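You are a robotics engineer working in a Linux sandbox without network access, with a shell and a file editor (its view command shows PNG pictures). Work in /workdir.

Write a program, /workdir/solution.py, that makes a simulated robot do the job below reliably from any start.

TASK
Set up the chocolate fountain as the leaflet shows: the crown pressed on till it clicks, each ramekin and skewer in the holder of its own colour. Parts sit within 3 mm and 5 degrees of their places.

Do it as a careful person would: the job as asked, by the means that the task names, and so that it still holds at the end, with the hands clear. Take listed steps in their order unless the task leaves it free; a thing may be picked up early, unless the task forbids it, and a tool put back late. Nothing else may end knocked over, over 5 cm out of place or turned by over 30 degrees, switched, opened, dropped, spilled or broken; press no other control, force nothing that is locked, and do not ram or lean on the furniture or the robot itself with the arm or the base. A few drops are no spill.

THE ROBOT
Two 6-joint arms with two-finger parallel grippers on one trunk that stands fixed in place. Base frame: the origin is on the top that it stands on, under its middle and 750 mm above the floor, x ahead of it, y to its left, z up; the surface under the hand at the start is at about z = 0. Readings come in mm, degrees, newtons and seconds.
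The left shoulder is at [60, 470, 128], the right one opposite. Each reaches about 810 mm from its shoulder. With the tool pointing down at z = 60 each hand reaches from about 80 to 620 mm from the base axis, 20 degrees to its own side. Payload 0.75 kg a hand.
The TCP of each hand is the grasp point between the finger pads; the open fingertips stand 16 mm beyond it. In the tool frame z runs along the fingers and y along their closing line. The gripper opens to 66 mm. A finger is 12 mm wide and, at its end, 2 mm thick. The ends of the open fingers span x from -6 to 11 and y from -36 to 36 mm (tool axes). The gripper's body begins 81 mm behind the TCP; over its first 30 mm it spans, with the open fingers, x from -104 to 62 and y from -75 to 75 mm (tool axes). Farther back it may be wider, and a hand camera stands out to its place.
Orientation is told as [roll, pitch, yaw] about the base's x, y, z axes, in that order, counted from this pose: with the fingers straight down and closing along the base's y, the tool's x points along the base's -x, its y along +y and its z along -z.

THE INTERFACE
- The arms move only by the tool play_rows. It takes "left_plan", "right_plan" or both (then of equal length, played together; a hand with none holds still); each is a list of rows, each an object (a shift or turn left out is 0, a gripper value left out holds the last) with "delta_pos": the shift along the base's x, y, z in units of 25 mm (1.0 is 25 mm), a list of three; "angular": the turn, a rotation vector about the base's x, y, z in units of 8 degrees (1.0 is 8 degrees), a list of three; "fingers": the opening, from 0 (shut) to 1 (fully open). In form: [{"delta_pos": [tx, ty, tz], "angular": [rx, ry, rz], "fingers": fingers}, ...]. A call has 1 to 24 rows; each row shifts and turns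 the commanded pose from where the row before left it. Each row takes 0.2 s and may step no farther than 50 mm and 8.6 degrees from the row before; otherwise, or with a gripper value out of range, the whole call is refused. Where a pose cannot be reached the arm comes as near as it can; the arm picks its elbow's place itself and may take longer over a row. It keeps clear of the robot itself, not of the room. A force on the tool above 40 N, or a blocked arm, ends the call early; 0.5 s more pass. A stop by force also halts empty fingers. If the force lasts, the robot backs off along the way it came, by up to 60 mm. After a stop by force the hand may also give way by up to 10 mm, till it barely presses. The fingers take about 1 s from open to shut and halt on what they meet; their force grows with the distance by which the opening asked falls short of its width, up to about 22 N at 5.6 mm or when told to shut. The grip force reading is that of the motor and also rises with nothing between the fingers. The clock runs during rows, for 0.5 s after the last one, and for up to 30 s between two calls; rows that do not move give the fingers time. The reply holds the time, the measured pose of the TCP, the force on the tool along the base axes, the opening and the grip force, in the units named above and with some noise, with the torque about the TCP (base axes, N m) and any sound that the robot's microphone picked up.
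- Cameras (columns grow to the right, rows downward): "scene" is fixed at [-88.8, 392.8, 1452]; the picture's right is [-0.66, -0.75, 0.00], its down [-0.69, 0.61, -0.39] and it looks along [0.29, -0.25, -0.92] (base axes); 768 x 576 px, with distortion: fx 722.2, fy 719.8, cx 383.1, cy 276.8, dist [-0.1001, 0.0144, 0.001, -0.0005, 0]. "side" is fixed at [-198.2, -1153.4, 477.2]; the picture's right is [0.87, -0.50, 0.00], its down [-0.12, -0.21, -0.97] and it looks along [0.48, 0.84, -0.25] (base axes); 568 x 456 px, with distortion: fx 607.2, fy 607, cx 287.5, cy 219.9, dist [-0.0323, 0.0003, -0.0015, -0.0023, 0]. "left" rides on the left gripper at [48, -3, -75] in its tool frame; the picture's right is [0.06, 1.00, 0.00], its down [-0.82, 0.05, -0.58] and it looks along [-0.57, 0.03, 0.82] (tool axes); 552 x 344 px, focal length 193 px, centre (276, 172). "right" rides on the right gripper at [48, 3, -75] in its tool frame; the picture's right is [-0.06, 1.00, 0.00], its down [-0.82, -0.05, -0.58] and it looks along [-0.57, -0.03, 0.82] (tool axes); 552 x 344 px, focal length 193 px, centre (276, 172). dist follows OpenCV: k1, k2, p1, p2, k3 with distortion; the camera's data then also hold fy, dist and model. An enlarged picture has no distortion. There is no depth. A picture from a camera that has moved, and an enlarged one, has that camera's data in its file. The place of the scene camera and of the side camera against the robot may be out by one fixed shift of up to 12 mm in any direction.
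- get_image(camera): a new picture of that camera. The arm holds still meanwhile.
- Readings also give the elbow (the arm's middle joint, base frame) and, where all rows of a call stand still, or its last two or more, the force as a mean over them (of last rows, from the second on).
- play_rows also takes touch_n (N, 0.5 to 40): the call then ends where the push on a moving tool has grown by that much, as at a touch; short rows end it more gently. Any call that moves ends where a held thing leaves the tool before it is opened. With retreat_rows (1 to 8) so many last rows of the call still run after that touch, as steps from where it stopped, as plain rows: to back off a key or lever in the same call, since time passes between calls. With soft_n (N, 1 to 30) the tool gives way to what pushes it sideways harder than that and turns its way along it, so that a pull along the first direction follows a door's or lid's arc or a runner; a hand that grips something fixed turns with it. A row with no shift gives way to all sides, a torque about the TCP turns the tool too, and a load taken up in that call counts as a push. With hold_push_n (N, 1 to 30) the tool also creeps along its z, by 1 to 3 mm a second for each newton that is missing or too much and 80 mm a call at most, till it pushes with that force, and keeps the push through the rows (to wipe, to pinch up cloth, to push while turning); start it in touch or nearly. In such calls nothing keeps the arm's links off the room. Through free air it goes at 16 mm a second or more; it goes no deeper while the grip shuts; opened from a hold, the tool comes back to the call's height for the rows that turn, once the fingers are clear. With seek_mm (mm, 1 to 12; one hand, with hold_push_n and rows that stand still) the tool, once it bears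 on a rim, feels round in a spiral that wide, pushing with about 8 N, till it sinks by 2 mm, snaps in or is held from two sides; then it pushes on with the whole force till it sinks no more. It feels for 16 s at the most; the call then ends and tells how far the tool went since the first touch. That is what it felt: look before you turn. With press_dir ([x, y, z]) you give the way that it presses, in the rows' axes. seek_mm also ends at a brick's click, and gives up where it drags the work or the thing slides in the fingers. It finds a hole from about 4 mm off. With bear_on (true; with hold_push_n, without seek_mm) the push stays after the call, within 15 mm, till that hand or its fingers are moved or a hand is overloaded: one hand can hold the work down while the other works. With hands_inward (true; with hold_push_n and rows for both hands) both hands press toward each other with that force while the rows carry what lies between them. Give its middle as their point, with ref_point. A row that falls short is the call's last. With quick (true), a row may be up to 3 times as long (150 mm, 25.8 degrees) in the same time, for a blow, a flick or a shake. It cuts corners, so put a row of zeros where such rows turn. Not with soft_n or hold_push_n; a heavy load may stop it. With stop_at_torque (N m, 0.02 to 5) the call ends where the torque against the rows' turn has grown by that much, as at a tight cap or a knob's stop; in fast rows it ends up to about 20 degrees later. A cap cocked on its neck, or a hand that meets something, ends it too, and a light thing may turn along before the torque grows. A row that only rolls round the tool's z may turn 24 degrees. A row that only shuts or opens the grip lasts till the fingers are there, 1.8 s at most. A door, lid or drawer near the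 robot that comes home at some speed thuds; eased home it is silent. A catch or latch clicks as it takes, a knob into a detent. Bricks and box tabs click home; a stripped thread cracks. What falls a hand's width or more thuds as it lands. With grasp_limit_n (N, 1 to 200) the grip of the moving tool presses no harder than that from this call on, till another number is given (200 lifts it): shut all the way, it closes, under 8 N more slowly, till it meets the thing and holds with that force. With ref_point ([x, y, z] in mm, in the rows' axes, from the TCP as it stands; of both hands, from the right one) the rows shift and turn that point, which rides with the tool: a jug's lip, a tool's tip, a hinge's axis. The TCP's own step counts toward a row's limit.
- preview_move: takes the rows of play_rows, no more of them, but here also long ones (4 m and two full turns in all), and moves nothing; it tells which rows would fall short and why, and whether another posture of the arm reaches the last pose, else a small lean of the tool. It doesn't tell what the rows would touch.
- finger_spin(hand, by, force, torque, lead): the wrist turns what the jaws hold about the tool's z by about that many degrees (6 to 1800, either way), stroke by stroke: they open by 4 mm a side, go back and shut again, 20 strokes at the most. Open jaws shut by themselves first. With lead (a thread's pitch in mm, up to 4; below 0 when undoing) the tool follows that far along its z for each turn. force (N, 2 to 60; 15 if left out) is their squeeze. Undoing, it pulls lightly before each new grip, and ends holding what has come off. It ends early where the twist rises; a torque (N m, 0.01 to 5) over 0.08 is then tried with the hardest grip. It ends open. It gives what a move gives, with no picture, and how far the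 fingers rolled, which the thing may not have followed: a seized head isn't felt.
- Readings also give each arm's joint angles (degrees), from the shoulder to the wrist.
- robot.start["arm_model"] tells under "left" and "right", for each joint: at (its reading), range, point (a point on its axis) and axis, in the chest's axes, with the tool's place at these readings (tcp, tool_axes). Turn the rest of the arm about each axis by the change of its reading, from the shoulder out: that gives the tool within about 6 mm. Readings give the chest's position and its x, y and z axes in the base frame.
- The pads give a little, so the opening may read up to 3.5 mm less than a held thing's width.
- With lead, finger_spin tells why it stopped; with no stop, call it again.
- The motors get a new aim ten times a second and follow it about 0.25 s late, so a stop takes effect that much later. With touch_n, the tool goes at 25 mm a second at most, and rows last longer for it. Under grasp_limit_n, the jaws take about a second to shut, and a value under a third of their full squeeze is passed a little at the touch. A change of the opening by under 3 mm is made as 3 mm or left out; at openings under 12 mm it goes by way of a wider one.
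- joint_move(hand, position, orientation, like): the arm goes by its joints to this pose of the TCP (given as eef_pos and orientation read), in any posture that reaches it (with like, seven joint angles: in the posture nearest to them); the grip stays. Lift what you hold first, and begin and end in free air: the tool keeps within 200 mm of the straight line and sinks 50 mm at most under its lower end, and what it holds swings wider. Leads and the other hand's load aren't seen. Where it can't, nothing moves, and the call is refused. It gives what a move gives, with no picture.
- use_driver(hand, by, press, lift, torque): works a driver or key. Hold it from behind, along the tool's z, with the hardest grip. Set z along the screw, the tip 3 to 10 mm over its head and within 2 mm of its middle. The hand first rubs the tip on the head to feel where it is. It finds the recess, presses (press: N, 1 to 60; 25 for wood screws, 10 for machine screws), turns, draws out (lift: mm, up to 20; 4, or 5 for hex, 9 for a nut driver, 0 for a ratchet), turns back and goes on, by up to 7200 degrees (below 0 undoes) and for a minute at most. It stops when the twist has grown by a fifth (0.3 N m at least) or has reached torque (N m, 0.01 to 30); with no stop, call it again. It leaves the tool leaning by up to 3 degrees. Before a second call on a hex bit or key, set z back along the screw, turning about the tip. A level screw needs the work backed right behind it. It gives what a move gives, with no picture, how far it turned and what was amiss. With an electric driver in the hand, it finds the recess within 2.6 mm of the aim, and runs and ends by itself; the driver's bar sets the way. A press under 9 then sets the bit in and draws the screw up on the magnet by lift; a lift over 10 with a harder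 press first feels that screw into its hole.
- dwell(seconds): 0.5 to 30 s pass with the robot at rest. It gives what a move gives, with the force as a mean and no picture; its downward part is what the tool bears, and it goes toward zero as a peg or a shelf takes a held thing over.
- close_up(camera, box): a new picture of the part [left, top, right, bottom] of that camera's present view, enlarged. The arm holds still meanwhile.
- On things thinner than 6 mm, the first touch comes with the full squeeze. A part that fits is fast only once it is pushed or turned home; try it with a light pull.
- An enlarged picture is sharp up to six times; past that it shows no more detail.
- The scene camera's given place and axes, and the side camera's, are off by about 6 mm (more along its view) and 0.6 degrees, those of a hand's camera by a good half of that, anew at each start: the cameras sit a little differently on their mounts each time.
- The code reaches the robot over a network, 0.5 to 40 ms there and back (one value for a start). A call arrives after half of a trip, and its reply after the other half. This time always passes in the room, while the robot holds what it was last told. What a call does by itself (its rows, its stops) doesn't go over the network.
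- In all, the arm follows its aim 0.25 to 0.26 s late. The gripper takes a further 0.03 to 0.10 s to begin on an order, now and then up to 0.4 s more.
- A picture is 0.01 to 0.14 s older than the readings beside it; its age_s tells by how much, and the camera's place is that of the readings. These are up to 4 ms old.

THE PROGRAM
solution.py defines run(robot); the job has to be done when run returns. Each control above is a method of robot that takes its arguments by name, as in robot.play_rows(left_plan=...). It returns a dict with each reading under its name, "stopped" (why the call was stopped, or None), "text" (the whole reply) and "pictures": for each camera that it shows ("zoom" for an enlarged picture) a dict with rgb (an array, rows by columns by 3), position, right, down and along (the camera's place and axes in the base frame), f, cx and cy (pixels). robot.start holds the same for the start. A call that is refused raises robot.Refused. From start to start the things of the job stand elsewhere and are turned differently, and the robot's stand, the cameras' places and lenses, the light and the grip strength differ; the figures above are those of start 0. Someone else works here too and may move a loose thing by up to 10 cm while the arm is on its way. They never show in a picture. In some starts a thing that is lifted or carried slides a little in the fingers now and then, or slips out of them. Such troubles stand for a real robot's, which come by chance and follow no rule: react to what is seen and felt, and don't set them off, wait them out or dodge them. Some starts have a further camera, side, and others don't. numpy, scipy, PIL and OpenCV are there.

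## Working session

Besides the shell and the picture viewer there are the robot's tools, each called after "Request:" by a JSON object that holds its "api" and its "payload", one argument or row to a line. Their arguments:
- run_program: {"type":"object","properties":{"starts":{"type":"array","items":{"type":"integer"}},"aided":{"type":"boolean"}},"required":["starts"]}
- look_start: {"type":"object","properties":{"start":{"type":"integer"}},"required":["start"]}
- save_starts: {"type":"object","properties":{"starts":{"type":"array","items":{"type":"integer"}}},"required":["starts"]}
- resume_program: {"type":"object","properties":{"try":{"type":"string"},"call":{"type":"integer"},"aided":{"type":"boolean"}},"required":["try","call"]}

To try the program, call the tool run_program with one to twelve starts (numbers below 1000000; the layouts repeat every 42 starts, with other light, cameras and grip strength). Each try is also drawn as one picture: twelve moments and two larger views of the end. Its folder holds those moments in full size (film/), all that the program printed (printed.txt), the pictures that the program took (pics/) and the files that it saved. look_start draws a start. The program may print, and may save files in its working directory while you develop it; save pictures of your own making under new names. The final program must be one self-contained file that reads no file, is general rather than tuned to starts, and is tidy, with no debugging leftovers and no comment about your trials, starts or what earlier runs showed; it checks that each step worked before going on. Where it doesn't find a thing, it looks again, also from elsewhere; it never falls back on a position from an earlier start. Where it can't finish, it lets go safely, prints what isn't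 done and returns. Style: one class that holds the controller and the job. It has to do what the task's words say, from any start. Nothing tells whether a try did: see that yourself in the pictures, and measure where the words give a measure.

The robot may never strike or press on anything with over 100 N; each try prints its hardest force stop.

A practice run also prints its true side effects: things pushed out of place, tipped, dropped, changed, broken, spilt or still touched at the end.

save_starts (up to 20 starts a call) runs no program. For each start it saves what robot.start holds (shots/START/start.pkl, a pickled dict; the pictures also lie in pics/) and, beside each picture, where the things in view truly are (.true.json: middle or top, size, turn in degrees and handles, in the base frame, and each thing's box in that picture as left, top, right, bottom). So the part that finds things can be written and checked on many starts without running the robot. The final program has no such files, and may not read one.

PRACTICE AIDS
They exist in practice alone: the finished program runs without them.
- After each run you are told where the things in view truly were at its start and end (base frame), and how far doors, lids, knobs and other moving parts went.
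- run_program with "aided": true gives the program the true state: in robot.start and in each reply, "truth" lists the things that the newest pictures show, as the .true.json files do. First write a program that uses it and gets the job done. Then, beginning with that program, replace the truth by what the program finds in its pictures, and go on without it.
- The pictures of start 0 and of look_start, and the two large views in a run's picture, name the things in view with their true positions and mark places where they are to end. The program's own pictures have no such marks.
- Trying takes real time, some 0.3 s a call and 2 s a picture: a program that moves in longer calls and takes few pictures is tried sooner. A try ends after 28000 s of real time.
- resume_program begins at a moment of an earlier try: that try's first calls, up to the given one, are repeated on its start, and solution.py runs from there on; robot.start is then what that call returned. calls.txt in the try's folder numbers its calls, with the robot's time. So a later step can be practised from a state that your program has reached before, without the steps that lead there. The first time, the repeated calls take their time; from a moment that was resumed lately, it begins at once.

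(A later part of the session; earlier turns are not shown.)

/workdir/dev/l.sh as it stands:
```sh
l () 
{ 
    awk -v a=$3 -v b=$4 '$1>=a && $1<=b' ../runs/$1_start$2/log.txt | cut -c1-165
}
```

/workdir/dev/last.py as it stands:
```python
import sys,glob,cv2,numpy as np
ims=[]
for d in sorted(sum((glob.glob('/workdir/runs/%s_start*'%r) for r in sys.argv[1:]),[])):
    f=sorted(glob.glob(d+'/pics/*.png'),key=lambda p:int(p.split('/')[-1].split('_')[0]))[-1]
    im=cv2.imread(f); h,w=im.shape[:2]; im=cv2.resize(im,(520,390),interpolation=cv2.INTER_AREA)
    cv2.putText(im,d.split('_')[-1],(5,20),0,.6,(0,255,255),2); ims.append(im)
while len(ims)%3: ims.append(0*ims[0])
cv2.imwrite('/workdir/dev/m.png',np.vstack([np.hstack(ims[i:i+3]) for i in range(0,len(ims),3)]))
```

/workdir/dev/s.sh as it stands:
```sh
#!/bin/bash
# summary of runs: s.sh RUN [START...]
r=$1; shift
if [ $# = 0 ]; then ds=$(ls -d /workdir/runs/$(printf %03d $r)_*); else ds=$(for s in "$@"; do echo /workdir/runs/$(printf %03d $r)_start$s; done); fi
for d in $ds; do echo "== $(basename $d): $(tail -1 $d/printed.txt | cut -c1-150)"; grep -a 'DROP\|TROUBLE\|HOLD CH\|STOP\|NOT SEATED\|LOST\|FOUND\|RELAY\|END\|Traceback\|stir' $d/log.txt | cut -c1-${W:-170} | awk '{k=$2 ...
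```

```bash
cd /workdir/dev; . ./l.sh; l 039 142 74 200 | grep -v 'settle\|push\|locate' | cut -c1-190
```

```text
  74   plan None 2.1s
  74   RELAY ('right', 75, 6.3) [ 118.2 -118.    27. ] t90.0 44.7s
  76   travel right [ 84. -12. 138. -15.  75. -84.] err [-0.   1.4  1.2]
  77    fit look_at right ramekin 0.80 n107 [ 164.5 -325.    26. ] t90.9 moved [ 1. -2. -1.] 1.1deg
  82   grip 0 -> 51.9
  84    fit look_in_hand right ramekin 0.68 n68 [ 163.8 -326.7   55. ] t89.9 moved [0.8 0.1 0.3] 1.1deg
  85   travel right [76. 22. 95.  6. 79. 18.] err [ 0.1 -1.2 -2. ]
  86    fit look_in_hand right ramekin 0.67 n69 [ 117.3 -118.6   54.8] t89.9 moved [-0.2  0.   0.1] 0.2deg
  93    fit look_at right ramekin 0.78 n50 [ 116.4 -118.3   25.6] t90.1 moved [-1.8  0.8 -0.3] 0.0deg
  93 INSTALL ramekin [ 116.4 -118.3   25.6] t90.1 243s
  95   travel right [-50. -15.  85.   0. 100.   0.] err [ 0.9 -0.1 -0.1]
  97   plan ('left', 60, 3.5) 0.8s
  99   travel left [ -73.   30.   82.  -29.   51. -115.] err [-1.2  0.8  0.9]
 100    fit look_at left ramekin 0.70 n191 [ 115.9 -116.9   25.6] t90.2 moved [-0.4  1.4 -0. ] 0.1deg
 101    fit review scene ramekin 0.00 n0 [ 241.2 -119.9   12. ] t0.8 moved [0. 0. 0.] 0.0deg
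 106   grip 0 -> 51.9
 108    fit look_in_hand left ramekin 0.68 n72 [ 116.  -116.4   52.3] t90.2 moved [-0.5 -1.2  0.5] 0.4deg
 109 TROUBLE Refused('it found no way there; nothing moved') < install place approach travel swing call call _answer
 109 Traceback (most recent call last):
 110   grip 0 -> 51.9
 111   swing left [-76.  -7. 144.  -4. -11. -36.] [-76.  -7. 144.  -5. -11. -34.]
 112   travel left [-78.  -1. 154.   4. -33.  -2.] err [4.2 0.  0.6]
 113    fit look_in_hand left ramekin 0.73 n73 [132.8 110.9  31.6] t0.8 moved [0.1 0.2 0.1] 0.5deg
 120    fit look_at left ramekin 0.74 n84 [129.7 108.    0.4] t0.3 moved [-1.8 -0.6 -0.3] 1.2deg
 122   swing left [-49. -18. 140.  -5.   9.   4.] [-49. -18. 140.  -5.   9.   5.]
 123   travel left [ 50. -15.  85.   0. 100.   0.] err [-0.1 -0.8 -0.8]
 126 INSTALL ramekin [ 241.2 -119.9   12. ] t0.8 286s
 128   plan ('right', 15, 0.2) 0.3s
 129   travel right [ 64.   2. 115.  -2.  49.   5.] err [-0.2 -0.4 -0. ]
 130    fit look_at right ramekin 0.86 n207 [ 241.1 -119.5   12.2] t0.3 moved [-0.   0.1  0.3] 0.8deg
 131    fit review scene ramekin 0.00 n1 [ 229.4 -214.8   12.1] t0.4 moved [0. 0. 0.] 0.0deg
 135   grip 0 -> 52.5
 137    fit look_in_hand right ramekin 0.78 n142 [ 239.2 -119.8   40. ] t0.3 moved [ 0.  -0.1 -0.1] 0.2deg
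 138   travel right [65. 25. 84.  1. 56. -5.] err [-0.6 -0.8 -1.9]
 139    fit look_in_hand right ramekin 0.76 n124 [268.7  -3.   50.3] t0.4 moved [-0.1 -0.1  0. ] 0.2deg
 142    fit look_in_hand right ramekin 0.76 n112 [268.8  -1.8  36.8] t0.2 moved [-0. -0. -0.] 0.1deg
 148    fit look_at right ramekin 0.81 n149 [269.3  -2.1  24.8] t0.3 moved [-0.9  0.4  0.2] 0.3deg
 148 DONE ramekin [-0.5  0.2  0.8] t0.3
 148 INSTALL ramekin [ 229.4 -214.8   12.1] t0.4 314s
 150   travel right [-50. -15.  85.   0. 100.   0.] err [-0.4 -0.8  2.1]
 151   plan ('right', 15, 0.3) 0.3s
 152   travel right [ 56. -14. 133.   1.  47.  -5.] err [-0.9  0.6  0.9]
 153    fit look_at right ramekin 0.89 n206 [ 229.6 -214.5   12.7] t0.4 moved [0.2 0.  0.6] 0.7deg
 158   grip 0 -> 52.8
 160    fit look_in_hand right ramekin 0.77 n144 [ 228.8 -214.9   41. ] t0.4 moved [-0.1  0.1 -0.6] 0.1deg
 161   travel right [74. 38. 61. -9. 68. 37.] err [-2.6 -0.6 -2.4]
 162    fit look_in_hand right ramekin 0.73 n123 [237.7  70.7  49.6] t0.2 moved [-0.2 -0.1  0.1] 0.3deg
 165    fit look_in_hand right ramekin 0.70 n104 [240.5  72.3  35.7] t0.0 moved [ 0. -0. -0.] 0.1deg
 172    fit look_at right ramekin 0.81 n150 [241.3  71.7  25. ] t0.6 moved [-0.5  0.6  0.1] 0.4deg
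 172 DONE ramekin [0.4 0.9 1. ] t0.6
 172 INSTALL ramekin [129.7 108.    0.4] t0.3 344s
 174   travel right [-50. -15.  85.   0. 100.   0.] err [0.6 0.4 2.3]
 176   plan ('left', 10, 0.3) 0.4s
 177   travel left [-79.   1. 117.   0.  52.  -1.] err [ 0.4 -1.1  1.9]
 178    fit look_at left ramekin 0.93 n202 [129.8 109.    0.6] t0.2 moved [0.1 1.1 0.2] 0.5deg
 182   grip 0 -> 51.9
 184    fit look_in_hand left ramekin 0.86 n150 [129.  110.   28.4] t0.1 moved [ 1.4 -0.5 -0.3] 0.1deg
 185 STOP stopped in row 6 (left hand): the held thing left the tool; the commanded pose is now the measured one
 185 TROUBLE RuntimeError('the arm was stopped: stopped in row 6 (left hand): the held thing left the tool; the commanded pose is now the measured one') < install pl
 186   grip 0 -> 0.0
 186 LOST ramekin [223.5 175.3  72.9] t0.1
 188   travel left [ 50. -15.  85.   0. 100.   0.] err [ 1.3 -1.9  4.8]
 192 INSTALL ramekin None 371s
 194    fit find_again scene ramekin 0.51 n213 [242.4 164.2  80.1] t7.6 moved [ 21.4 -12.3   7. ] 7.6deg
 195    fit find_again scene ramekin 0.78 n188 [267.8 146.1   3.6] t1.6 moved [ -2.7   2.1 -20.4] 1.6deg
 195   not genuine ramekin 0.78 [267.8 146.1   3.6] t1.6 new 0.00
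 195   new [[173, 137, 0], [135, 105, 0]]
 196   note ramekin 0.97 ev 0.97 [167.2 142.1   9.2] t0.4 slid 7.0 new 1.00
 196 FOUND ramekin [167.2 142.1   9.2] t0.4 0
 196   plan ('left', 15, 0.5) 0.4s
 197   travel left [-72.  -7. 126.   1.  46.  -5.] err [ 1.4 -1.5  4.5]
 198    fit look_at left ramekin 0.95 n188 [169.1 140.4   0.8] t0.2 moved [ 1.8 -1.9 -8.3] 0.3deg
 200   travel left [-72.  -6. 127.   2.  44.  -5.] err [-0.  -0.8  2.1]
```

Request:
{"api": "run_program", "payload": {
  "starts": [145,146,147,148,149,150]
}}

```text
start 145: the program ran to its end; ended at 967 s after 708 calls; force stops 0; side effects: none; picture: runs/040_start145/film.png
truly, at the start (base frame, mm): fountain base middle [397.0, 71.0, 54.0], turned -90.0 degrees; fountain basin middle [456.0, 308.0, 32.0], turned -90.0 degrees; auger middle [497.0, 443.0, 95.0], turned -90.0 degrees; fountain tower middle [425.0, -133.0, 77.0], turned -86.0 degrees; large tier middle [357.0, 426.0, 27.0], turned -90.0 degrees; medium tier middle [273.0, 270.0, 25.0], turned 3.0 degrees; small tier middle [410.0, -217.0, 24.0], turned -90.0 degrees; strawberry ramekin middle [323.0, -315.0, 34.0], turned 49.0 degrees; sponge ramekin middle [207.0, -249.0, 27.0], turned 82.0 degrees; marshmallow ramekin middle [319.0, -198.0, 34.0], turned 99.0 degrees; dipping skewer middle [505.0, -144.0, 88.0], turned -90.0 degrees; dipping skewer middle [502.0, -302.0, 88.0], turned -90.0 degrees; dipping skewer middle [502.0, -224.0, 88.0], turned -90.0 degrees; dipping skewer middle [505.0, -108.0, 88.0], turned -90.0 degrees; dipping skewer middle [506.0, -262.0, 88.0], turned -90.0 degrees; dipping skewer middle [505.0, -186.0, 88.0], turned -90.0 degrees
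truly, at the end (base frame, mm): fountain base middle [397.0, 71.0, 54.0], turned -90.0 degrees; fountain basin middle [398.0, 71.0, 98.0], turned -120.0 degrees; auger middle [398.0, 71.0, 153.0], turned -133.0 degrees; fountain tower middle [398.0, 72.0, 147.0], turned -68.0 degrees; large tier middle [398.0, 71.0, 136.0], turned -130.0 degrees; medium tier middle [398.0, 72.0, 165.0], turned -7.0 degrees; small tier middle [398.0, 71.0, 191.0], turned 36.0 degrees; strawberry ramekin middle [322.0, 145.0, 46.0], turned 151.0 degrees; sponge ramekin middle [292.0, 71.0, 46.0], turned -42.0 degrees; marshmallow ramekin middle [322.0, -2.0, 46.0], turned 110.0 degrees; dipping skewer middle [405.0, 192.0, 88.0], turned 10.0 degrees; dipping skewer middle [447.0, 181.0, 88.0], turned 29.0 degrees; dipping skewer middle [483.0, 156.0, 88.0], turned 40.0 degrees; dipping skewer middle [483.0, -16.0, 88.0], turned -131.0 degrees; dipping skewer middle [447.0, -40.0, 88.0], turned -51.0 degrees; dipping skewer middle [407.0, -48.0, 88.0], turned -60.0 degrees
The fountain is set up.

start 146: the program ran to its end; ended at 831 s after 611 calls; force stops 0; side effects: none; picture: runs/040_start146/film.png
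truly, at the start (base frame, mm): fountain base middle [347.0, 71.0, 54.0], turned -90.0 degrees; fountain basin middle [406.0, 308.0, 32.0], turned -90.0 degrees; auger middle [447.0, 443.0, 95.0], turned -90.0 degrees; fountain tower middle [360.0, -129.0, 77.0], turned -90.0 degrees; large tier middle [307.0, 426.0, 27.0], turned -90.0 degrees; medium tier middle [198.0, 284.0, 25.0], turned -152.0 degrees; small tier middle [302.0, -311.0, 24.0], turned -151.0 degrees; strawberry ramekin middle [226.0, -136.0, 34.0], turned 17.0 degrees; sponge ramekin middle [268.0, -212.0, 34.0], turned -90.0 degrees; marshmallow ramekin middle [203.0, -312.0, 34.0], turned -107.0 degrees; dipping skewer middle [455.0, -143.0, 88.0], turned -90.0 degrees; dipping skewer middle [452.0, -302.0, 88.0], turned -90.0 degrees; dipping skewer middle [452.0, -224.0, 88.0], turned -90.0 degrees; dipping skewer middle [455.0, -108.0, 88.0], turned -90.0 degrees; dipping skewer middle [456.0, -261.0, 88.0], turned -90.0 degrees; dipping skewer middle [455.0, -186.0, 88.0], turned -90.0 degrees
truly, at the end (base frame, mm): fountain base middle [347.0, 71.0, 54.0], turned -90.0 degrees; fountain basin middle [346.0, 70.0, 98.0], turned -110.0 degrees; auger middle [347.0, 70.0, 153.0], turned -135.0 degrees; fountain tower middle [347.0, 70.0, 147.0], turned -82.0 degrees; large tier middle [347.0, 69.0, 136.0], turned -129.0 degrees; medium tier middle [347.0, 69.0, 165.0], turned -150.0 degrees; small tier middle [347.0, 70.0, 191.0], turned -51.0 degrees; strawberry ramekin middle [271.0, 143.0, 46.0], turned 37.0 degrees; sponge ramekin middle [242.0, 70.0, 46.0], turned -91.0 degrees; marshmallow ramekin middle [271.0, -3.0, 46.0], turned -87.0 degrees; dipping skewer middle [354.0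, 191.0, 88.0], turned 30.0 degrees; dipping skewer middle [397.0, 182.0, 88.0], turned 29.0 degrees; dipping skewer middle [432.0, 156.0, 88.0], turned 39.0 degrees; dipping skewer middle [432.0, -12.0, 88.0], turned -121.0 degrees; dipping skewer middle [397.0, -39.0, 88.0], turned -70.0 degrees; dipping skewer middle [356.0, -46.0, 88.0], turned -70.0 degrees
The fountain is set up.

start 147: the program ran to its end; ended at 1035 s after 714 calls; force stops 0; side effects: none; picture: runs/040_start147/film.png
truly, at the start (base frame, mm): fountain base middle [382.0, 35.0, 54.0], turned -89.0 degrees; fountain basin middle [437.0, 273.0, 32.0], turned -89.0 degrees; auger middle [475.0, 409.0, 95.0], turned -89.0 degrees; fountain tower middle [390.0, -171.0, 77.0], turned -45.0 degrees; large tier middle [261.0, 445.0, 24.0], turned 100.0 degrees; medium tier middle [295.0, 262.0, 25.0], turned -172.0 degrees; small tier middle [401.0, -252.0, 24.0], turned -89.0 degrees; strawberry ramekin middle [252.0, -190.0, 34.0], turned -30.0 degrees; sponge ramekin middle [195.0, -345.0, 27.0], turned -89.0 degrees; marshmallow ramekin middle [318.0, -375.0, 34.0], turned 57.0 degrees; dipping skewer middle [494.0, -177.0, 88.0], turned -89.0 degrees; dipping skewer middle [494.0, -336.0, 88.0], turned -89.0 degrees; dipping skewer middle [493.0, -258.0, 88.0], turned -89.0 degrees; dipping skewer middle [493.0, -142.0, 88.0], turned -89.0 degrees; dipping skewer middle [498.0, -295.0, 88.0], turned -89.0 degrees; dipping skewer middle [495.0, -220.0, 88.0], turned -89.0 degrees
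truly, at the end (base frame, mm): fountain base middle [382.0, 35.0, 54.0], turned -89.0 degrees; fountain basin middle [384.0, 35.0, 98.0], turned -107.0 degrees; auger middle [383.0, 35.0, 153.0], turned -129.0 degrees; fountain tower middle [384.0, 34.0, 147.0], turned -17.0 degrees; large tier middle [384.0, 34.0, 136.0], turned -30.0 degrees; medium tier middle [384.0, 34.0, 165.0], turned 172.0 degrees; small tier middle [384.0, 34.0, 191.0], turned -28.0 degrees; strawberry ramekin middle [306.0, 106.0, 46.0], turned 10.0 degrees; sponge ramekin middle [278.0, 34.0, 46.0], turned -169.0 degrees; marshmallow ramekin middle [308.0, -40.0, 46.0], turned 153.0 degrees; dipping skewer middle [387.0, 156.0, 88.0], turned 8.0 degrees; dipping skewer middle [430.0, 146.0, 88.0], turned 29.0 degrees; dipping skewer middle [468.0, 117.0, 88.0], turned 42.0 degrees; dipping skewer middle [472.0, -44.0, 88.0], turned -118.0 degrees; dipping skewer middle [436.0, -75.0, 88.0], turned -78.0 degrees; dipping skewer middle [390.0, -86.0, 88.0], turned -67.0 degrees
The fountain is set up.

start 148: the program ran to its end; ended at 829 s after 623 calls; force stops 0; side effects: none; picture: runs/040_start148/film.png
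truly, at the start (base frame, mm): fountain base middle [347.0, 71.0, 54.0], turned -90.0 degrees; fountain basin middle [406.0, 308.0, 32.0], turned -90.0 degrees; auger middle [447.0, 443.0, 95.0], turned -90.0 degrees; fountain tower middle [344.0, -114.0, 77.0], turned -2.0 degrees; large tier middle [301.0, 503.0, 24.0], turned 135.0 degrees; medium tier middle [255.0, 283.0, 25.0], turned -90.0 degrees; small tier middle [360.0, -217.0, 24.0], turned -90.0 degrees; strawberry ramekin middle [268.0, -124.0, 34.0], turned -90.0 degrees; sponge ramekin middle [268.0, -212.0, 34.0], turned -90.0 degrees; marshmallow ramekin middle [241.0, -284.0, 34.0], turned 13.0 degrees; dipping skewer middle [455.0, -144.0, 88.0], turned -90.0 degrees; dipping skewer middle [452.0, -302.0, 88.0], turned -90.0 degrees; dipping skewer middle [452.0, -224.0, 88.0], turned -90.0 degrees; dipping skewer middle [455.0, -108.0, 88.0], turned -90.0 degrees; dipping skewer middle [456.0, -262.0, 88.0], turned -90.0 degrees; dipping skewer middle [455.0, -186.0, 88.0], turned -90.0 degrees
truly, at the end (base frame, mm): fountain base middle [347.0, 71.0, 54.0], turned -90.0 degrees; fountain basin middle [347.0, 72.0, 98.0], turned -121.0 degrees; auger middle [347.0, 71.0, 153.0], turned -147.0 degrees; fountain tower middle [347.0, 72.0, 147.0], turned 5.0 degrees; large tier middle [348.0, 72.0, 136.0], turned 52.0 degrees; medium tier middle [347.0, 72.0, 165.0], turned -102.0 degrees; small tier middle [347.0, 72.0, 191.0], turned -99.0 degrees; strawberry ramekin middle [271.0, 145.0, 46.0], turned -82.0 degrees; sponge ramekin middle [242.0, 71.0, 46.0], turned -90.0 degrees; marshmallow ramekin middle [272.0, -3.0, 46.0], turned 33.0 degrees; dipping skewer middle [357.0, 188.0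, 88.0], turned 32.0 degrees; dipping skewer middle [401.0, 178.0, 88.0], turned 58.0 degrees; dipping skewer middle [435.0, 156.0, 88.0], turned 41.0 degrees; dipping skewer middle [431.0, -15.0, 88.0], turned -120.0 degrees; dipping skewer middle [396.0, -37.0, 88.0], turned -68.0 degrees; dipping skewer middle [355.0, -46.0, 88.0], turned -70.0 degrees
The fountain is set up.

start 149: the program ran to its end; ended at 846 s after 618 calls; force stops 0; side effects: none; picture: runs/040_start149/film.png
truly, at the start (base frame, mm): fountain base middle [397.0, 21.0, 54.0], turned -90.0 degrees; fountain basin middle [456.0, 258.0, 32.0], turned -90.0 degrees; auger middle [497.0, 393.0, 95.0], turned -90.0 degrees; fountain tower middle [409.0, -165.0, 77.0], turned 3.0 degrees; large tier middle [281.0, 362.0, 27.0], turned 80.0 degrees; medium tier middle [305.0, 233.0, 25.0], turned -90.0 degrees; small tier middle [419.0, -255.0, 24.0], turned -4.0 degrees; strawberry ramekin middle [293.0, -196.0, 34.0], turned 5.0 degrees; sponge ramekin middle [200.0, -291.0, 27.0], turned -83.0 degrees; marshmallow ramekin middle [263.0, -389.0, 34.0], turned 68.0 degrees; dipping skewer middle [505.0, -193.0, 88.0], turned -90.0 degrees; dipping skewer middle [502.0, -352.0, 88.0], turned -90.0 degrees; dipping skewer middle [502.0, -274.0, 88.0], turned -90.0 degrees; dipping skewer middle [505.0, -158.0, 88.0], turned -90.0 degrees; dipping skewer middle [506.0, -311.0, 88.0], turned -90.0 degrees; dipping skewer middle [505.0, -236.0, 88.0], turned -90.0 degrees
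truly, at the end (base frame, mm): fountain base middle [397.0, 21.0, 54.0], turned -90.0 degrees; fountain basin middle [398.0, 21.0, 98.0], turned -108.0 degrees; auger middle [397.0, 21.0, 153.0], turned -130.0 degrees; fountain tower middle [398.0, 21.0, 147.0], turned 105.0 degrees; large tier middle [398.0, 20.0, 136.0], turned 71.0 degrees; medium tier middle [397.0, 20.0, 165.0], turned -120.0 degrees; small tier middle [398.0, 21.0, 191.0], turned 50.0 degrees; strawberry ramekin middle [322.0, 95.0, 46.0], turned -39.0 degrees; sponge ramekin middle [292.0, 22.0, 46.0], turned 76.0 degrees; marshmallow ramekin middle [321.0, -51.0, 46.0], turned 108.0 degrees; dipping skewer middle [406.0, 144.0, 88.0], turned 13.0 degrees; dipping skewer middle [451.0, 130.0, 88.0], turned 21.0 degrees; dipping skewer middle [485.0, 107.0, 88.0], turned 30.0 degrees; dipping skewer middle [482.0, -63.0, 88.0], turned -120.0 degrees; dipping skewer middle [445.0, -88.0, 88.0], turned -70.0 degrees; dipping skewer middle [404.0, -96.0, 88.0], turned -70.0 degrees
The fountain is set up.

start 150: the program ran to its end; ended at 901 s after 672 calls; force stops 0; side effects: none; picture: runs/040_start150/film.png
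truly, at the start (base frame, mm): fountain base middle [341.0, 63.0, 54.0], turned -90.0 degrees; fountain basin middle [398.0, 301.0, 32.0], turned -90.0 degrees; auger middle [438.0, 436.0, 95.0], turned -90.0 degrees; fountain tower middle [356.0, -137.0, 77.0], turned -90.0 degrees; large tier middle [247.0, 489.0, 25.0], turned 65.0 degrees; medium tier middle [247.0, 274.0, 25.0], turned -90.0 degrees; small tier middle [405.0, -392.0, 12.0], turned -90.0 degrees; strawberry ramekin middle [235.0, -143.0, 34.0], turned -167.0 degrees; sponge ramekin middle [197.0, -234.0, 34.0], turned 87.0 degrees; marshmallow ramekin middle [231.0, -324.0, 34.0], turned 44.0 degrees; dipping skewer middle [450.0, -150.0, 88.0], turned -90.0 degrees; dipping skewer middle [449.0, -309.0, 88.0], turned -89.0 degrees; dipping skewer middle [449.0, -231.0, 88.0], turned -89.0 degrees; dipping skewer middle [450.0, -115.0, 88.0], turned -90.0 degrees; dipping skewer middle [453.0, -269.0, 88.0], turned -89.0 degrees; dipping skewer middle [451.0, -193.0, 88.0], turned -90.0 degrees
truly, at the end (base frame, mm): fountain base middle [341.0, 63.0, 54.0], turned -90.0 degrees; fountain basin middle [342.0, 63.0, 98.0], turned -118.0 degrees; auger middle [342.0, 63.0, 153.0], turned -135.0 degrees; fountain tower middle [343.0, 63.0, 147.0], turned -96.0 degrees; large tier middle [343.0, 62.0, 136.0], turned 62.0 degrees; medium tier middle [342.0, 63.0, 165.0], turned -51.0 degrees; small tier middle [343.0, 63.0, 191.0], turned -130.0 degrees; strawberry ramekin middle [266.0, 136.0, 46.0], turned -157.0 degrees; sponge ramekin middle [236.0, 61.0, 46.0], turned 77.0 degrees; marshmallow ramekin middle [266.0, -11.0, 46.0], turned 64.0 degrees; dipping skewer middle [345.0,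 184.0, 88.0], turned 1.0 degrees; dipping skewer middle [392.0, 170.0, 88.0], turned 30.0 degrees; dipping skewer middle [424.0, 147.0, 88.0], turned 30.0 degrees; dipping skewer middle [427.0, -20.0, 88.0], turned -118.0 degrees; dipping skewer middle [392.0, -47.0, 88.0], turned -69.0 degrees; dipping skewer middle [352.0, -58.0, 88.0], turned -70.0 degrees
The fountain is set up.
```

```bash
cd /workdir/dev; ./s.sh 40 | grep -v ' stir \|LOST' | cut -c1-200; python last.py 040
```

```text
== 040_start145: The fountain is set up.
 109 STOP stopped in row 5 (right hand): the held thing left the tool; the commanded pose is now the measured one
 109 TROUBLE RuntimeError('the arm was stopped: stopped in row 5 (right hand): the held thing left the tool; the commanded pose is now the measured one') < install fetch 
 120 FOUND ramekin [ 323.1 -310.3   12.1] t0.1 0
 422 TROUBLE RuntimeError('the skewer jams') < install place pass_gate descend
 426 TROUBLE RuntimeError('out of reach') < install place sight_tip glide line
 708 END 1280s cpu 100s mem 606MB
== 040_start146: The fountain is set up.
 611 END 1027s cpu 85s mem 565MB
== 040_start147: The fountain is set up.
  78 STOP stopped in row 5 (right hand): the held thing left the tool; the commanded pose is now the measured one
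  78 TROUBLE RuntimeError('the arm was stopped: stopped in row 5 (right hand): the held thing left the tool; the commanded pose is now the measured one') < install fetch 
  87 FOUND ramekin [ 320.4 -375.5   11.5] t2.0 2
 150 STOP short row 2 (row 2: the arm would meet the robot's body; short by 3.0 mm and 0.0 degrees)
 150 TROUBLE RuntimeError("the fingers don't get round the ramekin") < install fetch close_in
 159   RELAY None None 32.1s
 165 STOP short row 4 (row 4: the arm would meet the robot's body; short by 4.0 mm and 0.0 degrees)
 165 TROUBLE RuntimeError("the arm was stopped: it can't reach there") < install fetch close_in glide
 174   RELAY ('right', 95, 10.1) [148.2  17.   27. ] t90.0 33.5s
 355 TROUBLE RuntimeError('the medium tier is not where it was') < install fetch close_in aim_at
 364 FOUND medium tier [372.1 243.   12.6] t0.4 None
 714 END 1490s cpu 172s mem 604MB
== 040_start148: The fountain is set up.
 623 END 1099s cpu 86s mem 550MB
== 040_start149: The fountain is set up.
 101 TROUBLE RuntimeError('the grip on the ramekin failed') < install fetch close_in
 113 FOUND ramekin [ 294.6 -295.6   12.3] t0.5 0
 618 END 1143s cpu 94s mem 605MB
== 040_start150: The fountain is set up.
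 259 STOP stopped in row 5 (left hand): the held thing left the tool; the commanded pose is now the measured one
 259 TROUBLE RuntimeError('the arm was stopped: stopped in row 5 (left hand): the held thing left the tool; the commanded pose is now the measured one') < install fetch l
 271 FOUND large tier [249.5 483.   11. ] t11.2 None
 281 STOP stopped in row 5 (left hand): the held thing left the tool; the commanded pose is now the measured one
 281 TROUBLE RuntimeError('the arm was stopped: stopped in row 5 (left hand): the held thing left the tool; the commanded pose is now the measured one') < install place a
 293 FOUND large tier [289.5 471.4  11.9] t0.1 None
 672 END 1284s cpu 103s mem 587MB
```

View /workdir/dev/m.png

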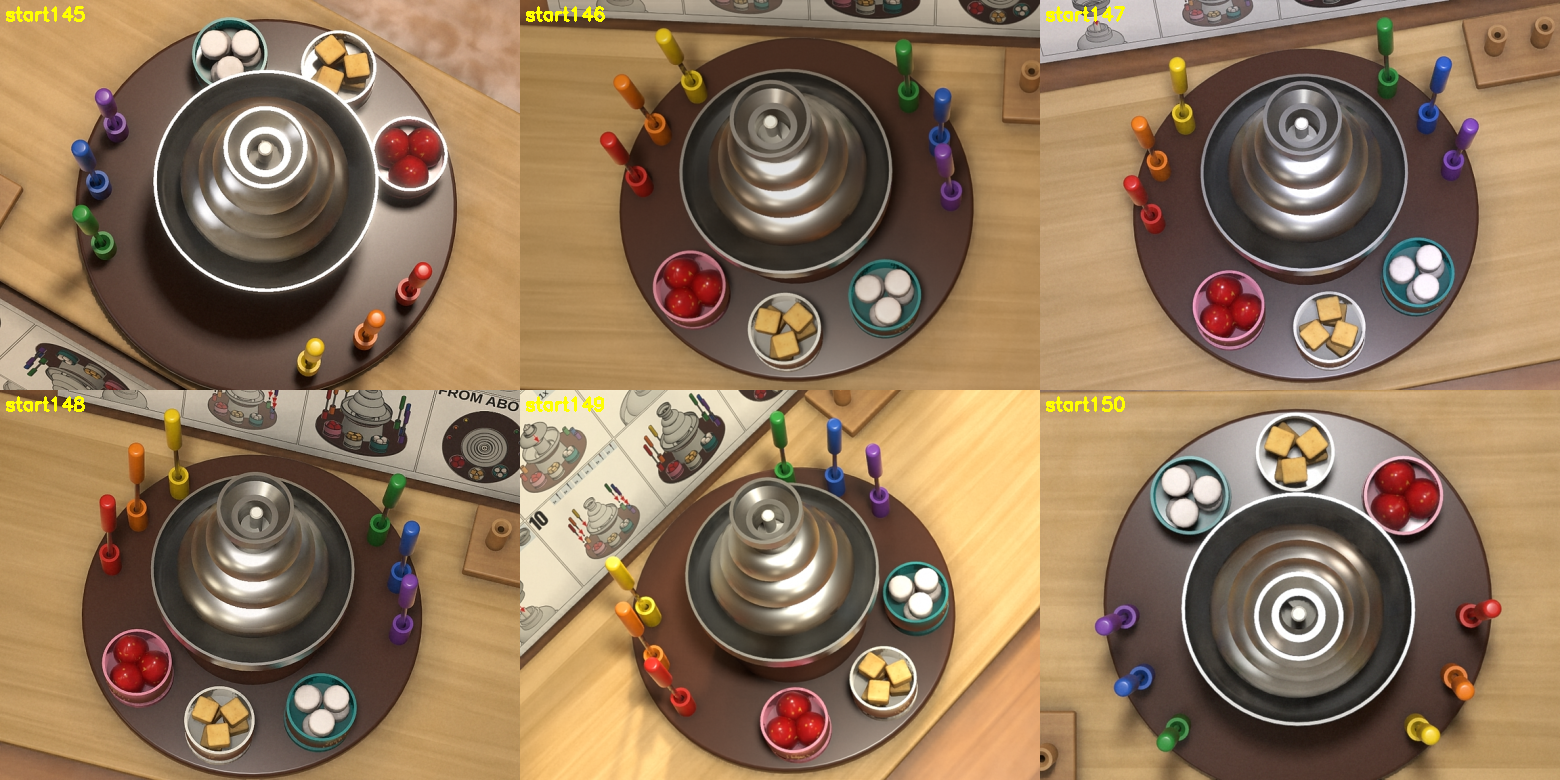

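```bash
cd /workdir/dev; . ./l.sh; l 040 147 135 200 | grep -v 'locate' | cut -c1-170; l 040 145 408 450 | grep -v 'locate' | cut -c1-170; grep -h "STOP short" ../runs/0[34]*/log.txt | cut -c1-120 | sed 's/.*(row [0-9]*: //' | sed 's/; short.*//' | sort | uniq -c; grep -l "STOP short" ../runs/0[34]*/log.txt
```

```text
 135   push to -2 h 1.1 off [-0.2  0.1] F [-1.8, 0.1, 8.7]
 136   push to -3 h 1.1 off [ 0.7 -1. ] F [-6.2, 9.3, 8.8]
 140    fit look_at left ramekin 0.82 n115 [306.1 106.1  24.9] t0.4 moved [-0.2  0.3 -0.6] 0.6deg
 140 DONE ramekin [ 0.9 -0.9  0.9] t0.4
 140 INSTALL ramekin [ 219.2 -344.2   26.8] t90.1 272s
 141   travel left [ 50. -15.  85.   0. 100.   0.] err [-0.9 -2.4  0.3]
 143   plan ('right', 70, 7.7) 0.8s
 145   travel right [ 77. -18. 145. -26.  69. -95.] err [ 1.2 -1.5  3.3]
 146    fit look_at right ramekin 0.87 n107 [ 217.6 -343.7   26.6] t90.3 moved [-1.5  0.5 -0.3] 0.2deg
 150 STOP short row 2 (row 2: the arm would meet the robot's body; short by 3.0 mm and 0.0 degrees)
 150   settle 1 [-1.4  1.1  6.6]
 150 TROUBLE RuntimeError("the fingers don't get round the ramekin") < install fetch close_in
 154   travel right [-50. -15.  85.   0. 100.   0.] err [ 5.6  1.9 -4. ]
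 158 INSTALL ramekin [ 217.6 -343.7   26.6] t90.3 302s
 159   plan ('right', 70, 11.8) 0.9s
 159   RELAY None None 32.1s
 161   travel right [ 77. -18. 145. -26.  69. -95.] err [ 1.7 -2.2  0.5]
 162    fit look_at right ramekin 0.86 n108 [ 217.5 -343.7   26.5] t90.3 moved [-0.1 -0.  -0.1] 0.0deg
 165 STOP short row 4 (row 4: the arm would meet the robot's body; short by 4.0 mm and 0.0 degrees)
 165 TROUBLE RuntimeError("the arm was stopped: it can't reach there") < install fetch close_in glide
 169   travel right [-50. -15.  85.   0. 100.   0.] err [ 6.4  3.  -4.7]
 173 INSTALL ramekin [ 217.5 -343.7   26.5] t90.3 371s
 174   plan ('right', -65, 14.2) 1.1s
 174   RELAY ('right', 95, 10.1) [148.2  17.   27. ] t90.0 33.5s
 176   travel right [  40.  -23.  144.    4.   62. -144.] err [ 1.  -0.3 -0.5]
 177    fit look_at right ramekin 0.67 n155 [ 217.7 -343.7   27.4] t91.1 moved [0.1 0.1 0.7] 0.8deg
 181   settle 1 [ 0.2 -0.3  0.4]
 182   grip 0 -> 52.1
 184    fit look_in_hand right ramekin 0.77 n109 [ 215.9 -344.8   54.8] t90.9 moved [-0.9  0.3 -0.8] 0.4deg
 186   travel right [79. 34. 72. -2. 70. 23.] err [-2.8  2.  -2.6]
 187    fit look_in_hand right ramekin 0.75 n112 [145.4  18.4  54. ] t89.4 moved [-0.  -0.1 -0. ] 0.0deg
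 189   push to 4 h 4.4 off [-0.8  0.3] F [0.1, 0.6, 2.9]
 190   push to -3 h -1.0 off [-0.6  0.8] F [1.6, 8.8, 9.8]
 194    fit look_at right ramekin 0.69 n69 [147.9  18.3  26.7] t90.7 moved [0.3 0.2 0.3] 1.3deg
 194 INSTALL ramekin [147.9  18.3  26.7] t90.7 446s
 196   travel right [-50. -15.  85.   0. 100.   0.] err [3.9 4.8 1.8]
 198   plan ('left', 45, 3.3) 0.5s
 199   travel left [-54.  12. 120. -63.  49. -68.] err [ 2.9  1.2 -0.7]
 200    fit look_at left ramekin 0.87 n193 [149.8  19.4  24.3] t89.9 moved [ 1.7  1.2 -2.2] 0.8deg
 408   settle 1 [ 0.5 -0.9  0.3]
 409   grip 0 -> 10.6
 412    fit look_in_hand right skewer 0.71 n65 [ 504.8 -103.5   68.7] t2.5 moved [-0.2 -0.4  0.4] 0.8deg
 413   travel right [47. 43. 33.  1. 79. -3.] err [-0.7  0.6 -0.6]
 414    fit look_in_hand right skewer 0.68 n75 [480.9 -12.5  75.1] t1.0 moved [-0.1 -0.1 -0.1] 0.3deg
 416   tip 2.0 0.65
 418   tip 2.5 0.64
 419    fit look_in_hand right skewer 0.57 n77 [469.8   5.1  80.5] t1.1 moved [ 0.1 -0.1  0. ] 0.2deg
 421   push to 36 h 50.6 off [4.9 4.1] F [20.9, 21.4, 6.9]
 422   stir to 36 h 50.0 off [5.5 3.9] F [13.6, 12.8, 2.2]
 422 TROUBLE RuntimeError('the skewer jams') < install place pass_gate descend
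 423   grip 0 -> 10.6
 423 INSTALL skewer [487.8  -7.7  74.3] t1.9 696s
 424    fit look_in_hand right skewer 0.71 n75 [487.8  -8.   74.3] t1.7 moved [-0.1 -0.2  0. ] 0.2deg
 425   travel right [50. 46. 27. -9. 83. 19.] err [ 2.   1.8 16.7]
 426    fit look_in_hand right skewer 0.77 n75 [491.6  -4.4  93.2] t4.2 moved [2.  1.2 0.2] 2.6deg
 426 TROUBLE RuntimeError('out of reach') < install place sight_tip glide line
 427   grip 0 -> 10.6
 427 INSTALL skewer [491.5  -4.4  93.4] t4.2 700s
 428    fit look_in_hand right skewer 0.78 n77 [492.1  -4.1  93.4] t4.6 moved [0.1 0.  0.1] 0.3deg
 429   travel right [69. 15. 64. -0. 78. -2.] err [-0.1 -2.1 10.9]
 430    fit look_in_hand right skewer 0.73 n77 [246.   -1.2 160.6] t0.3 moved [-0.4 -1.2 -0. ] 1.4deg
 430   plan ('left', 90, 4.5) 0.3s
 432   swing left [-50. -12. 127.   6. -13.  -5.] [-50. -12. 127.   7. -14.  -6.]
 433   travel left [-67. -12. 134.   6. -32.  -5.] err [-2.4  0.6 -4.9]
 434    fit look_at left skewer 0.68 n88 [242.   -2.7 160.9] t1.1 moved [-2.8 -1.8  0.3] 1.0deg
 438   settle 2 [-0.9 -0.5  0.1]
 439   grip 0 -> 10.6
 442   travel right [-50. -15.  85.   0. 100.   0.] err [2.  3.4 1.8]
 443    fit look_in_hand left skewer 0.86 n63 [245.8  -3.7 160.9] t1.8 moved [-0.6 -0.5  1.1] 2.3deg
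 444   travel left [-68.   0. 126.   4. -34.  -3.] err [ 0.7 -0.5 -0.5]
 445    fit look_in_hand left skewer 0.84 n62 [244.5  -1.4 148.3] t0.2 moved [-0.  -0.   0.2] 0.0deg
 445   plan ('right', 30, 8.3) 0.1s
 446   travel right [ 58.  16.  57.  23.  88. -49.] err [3.4 0.5 4.7]
 447    fit look_at right skewer 0.74 n101 [243.1   2.3 148.4] t2.2 moved [-0.6  1.5  0.1] 2.1deg
      2 the arm would meet the robot's body
../runs/040_start147/log.txt
```

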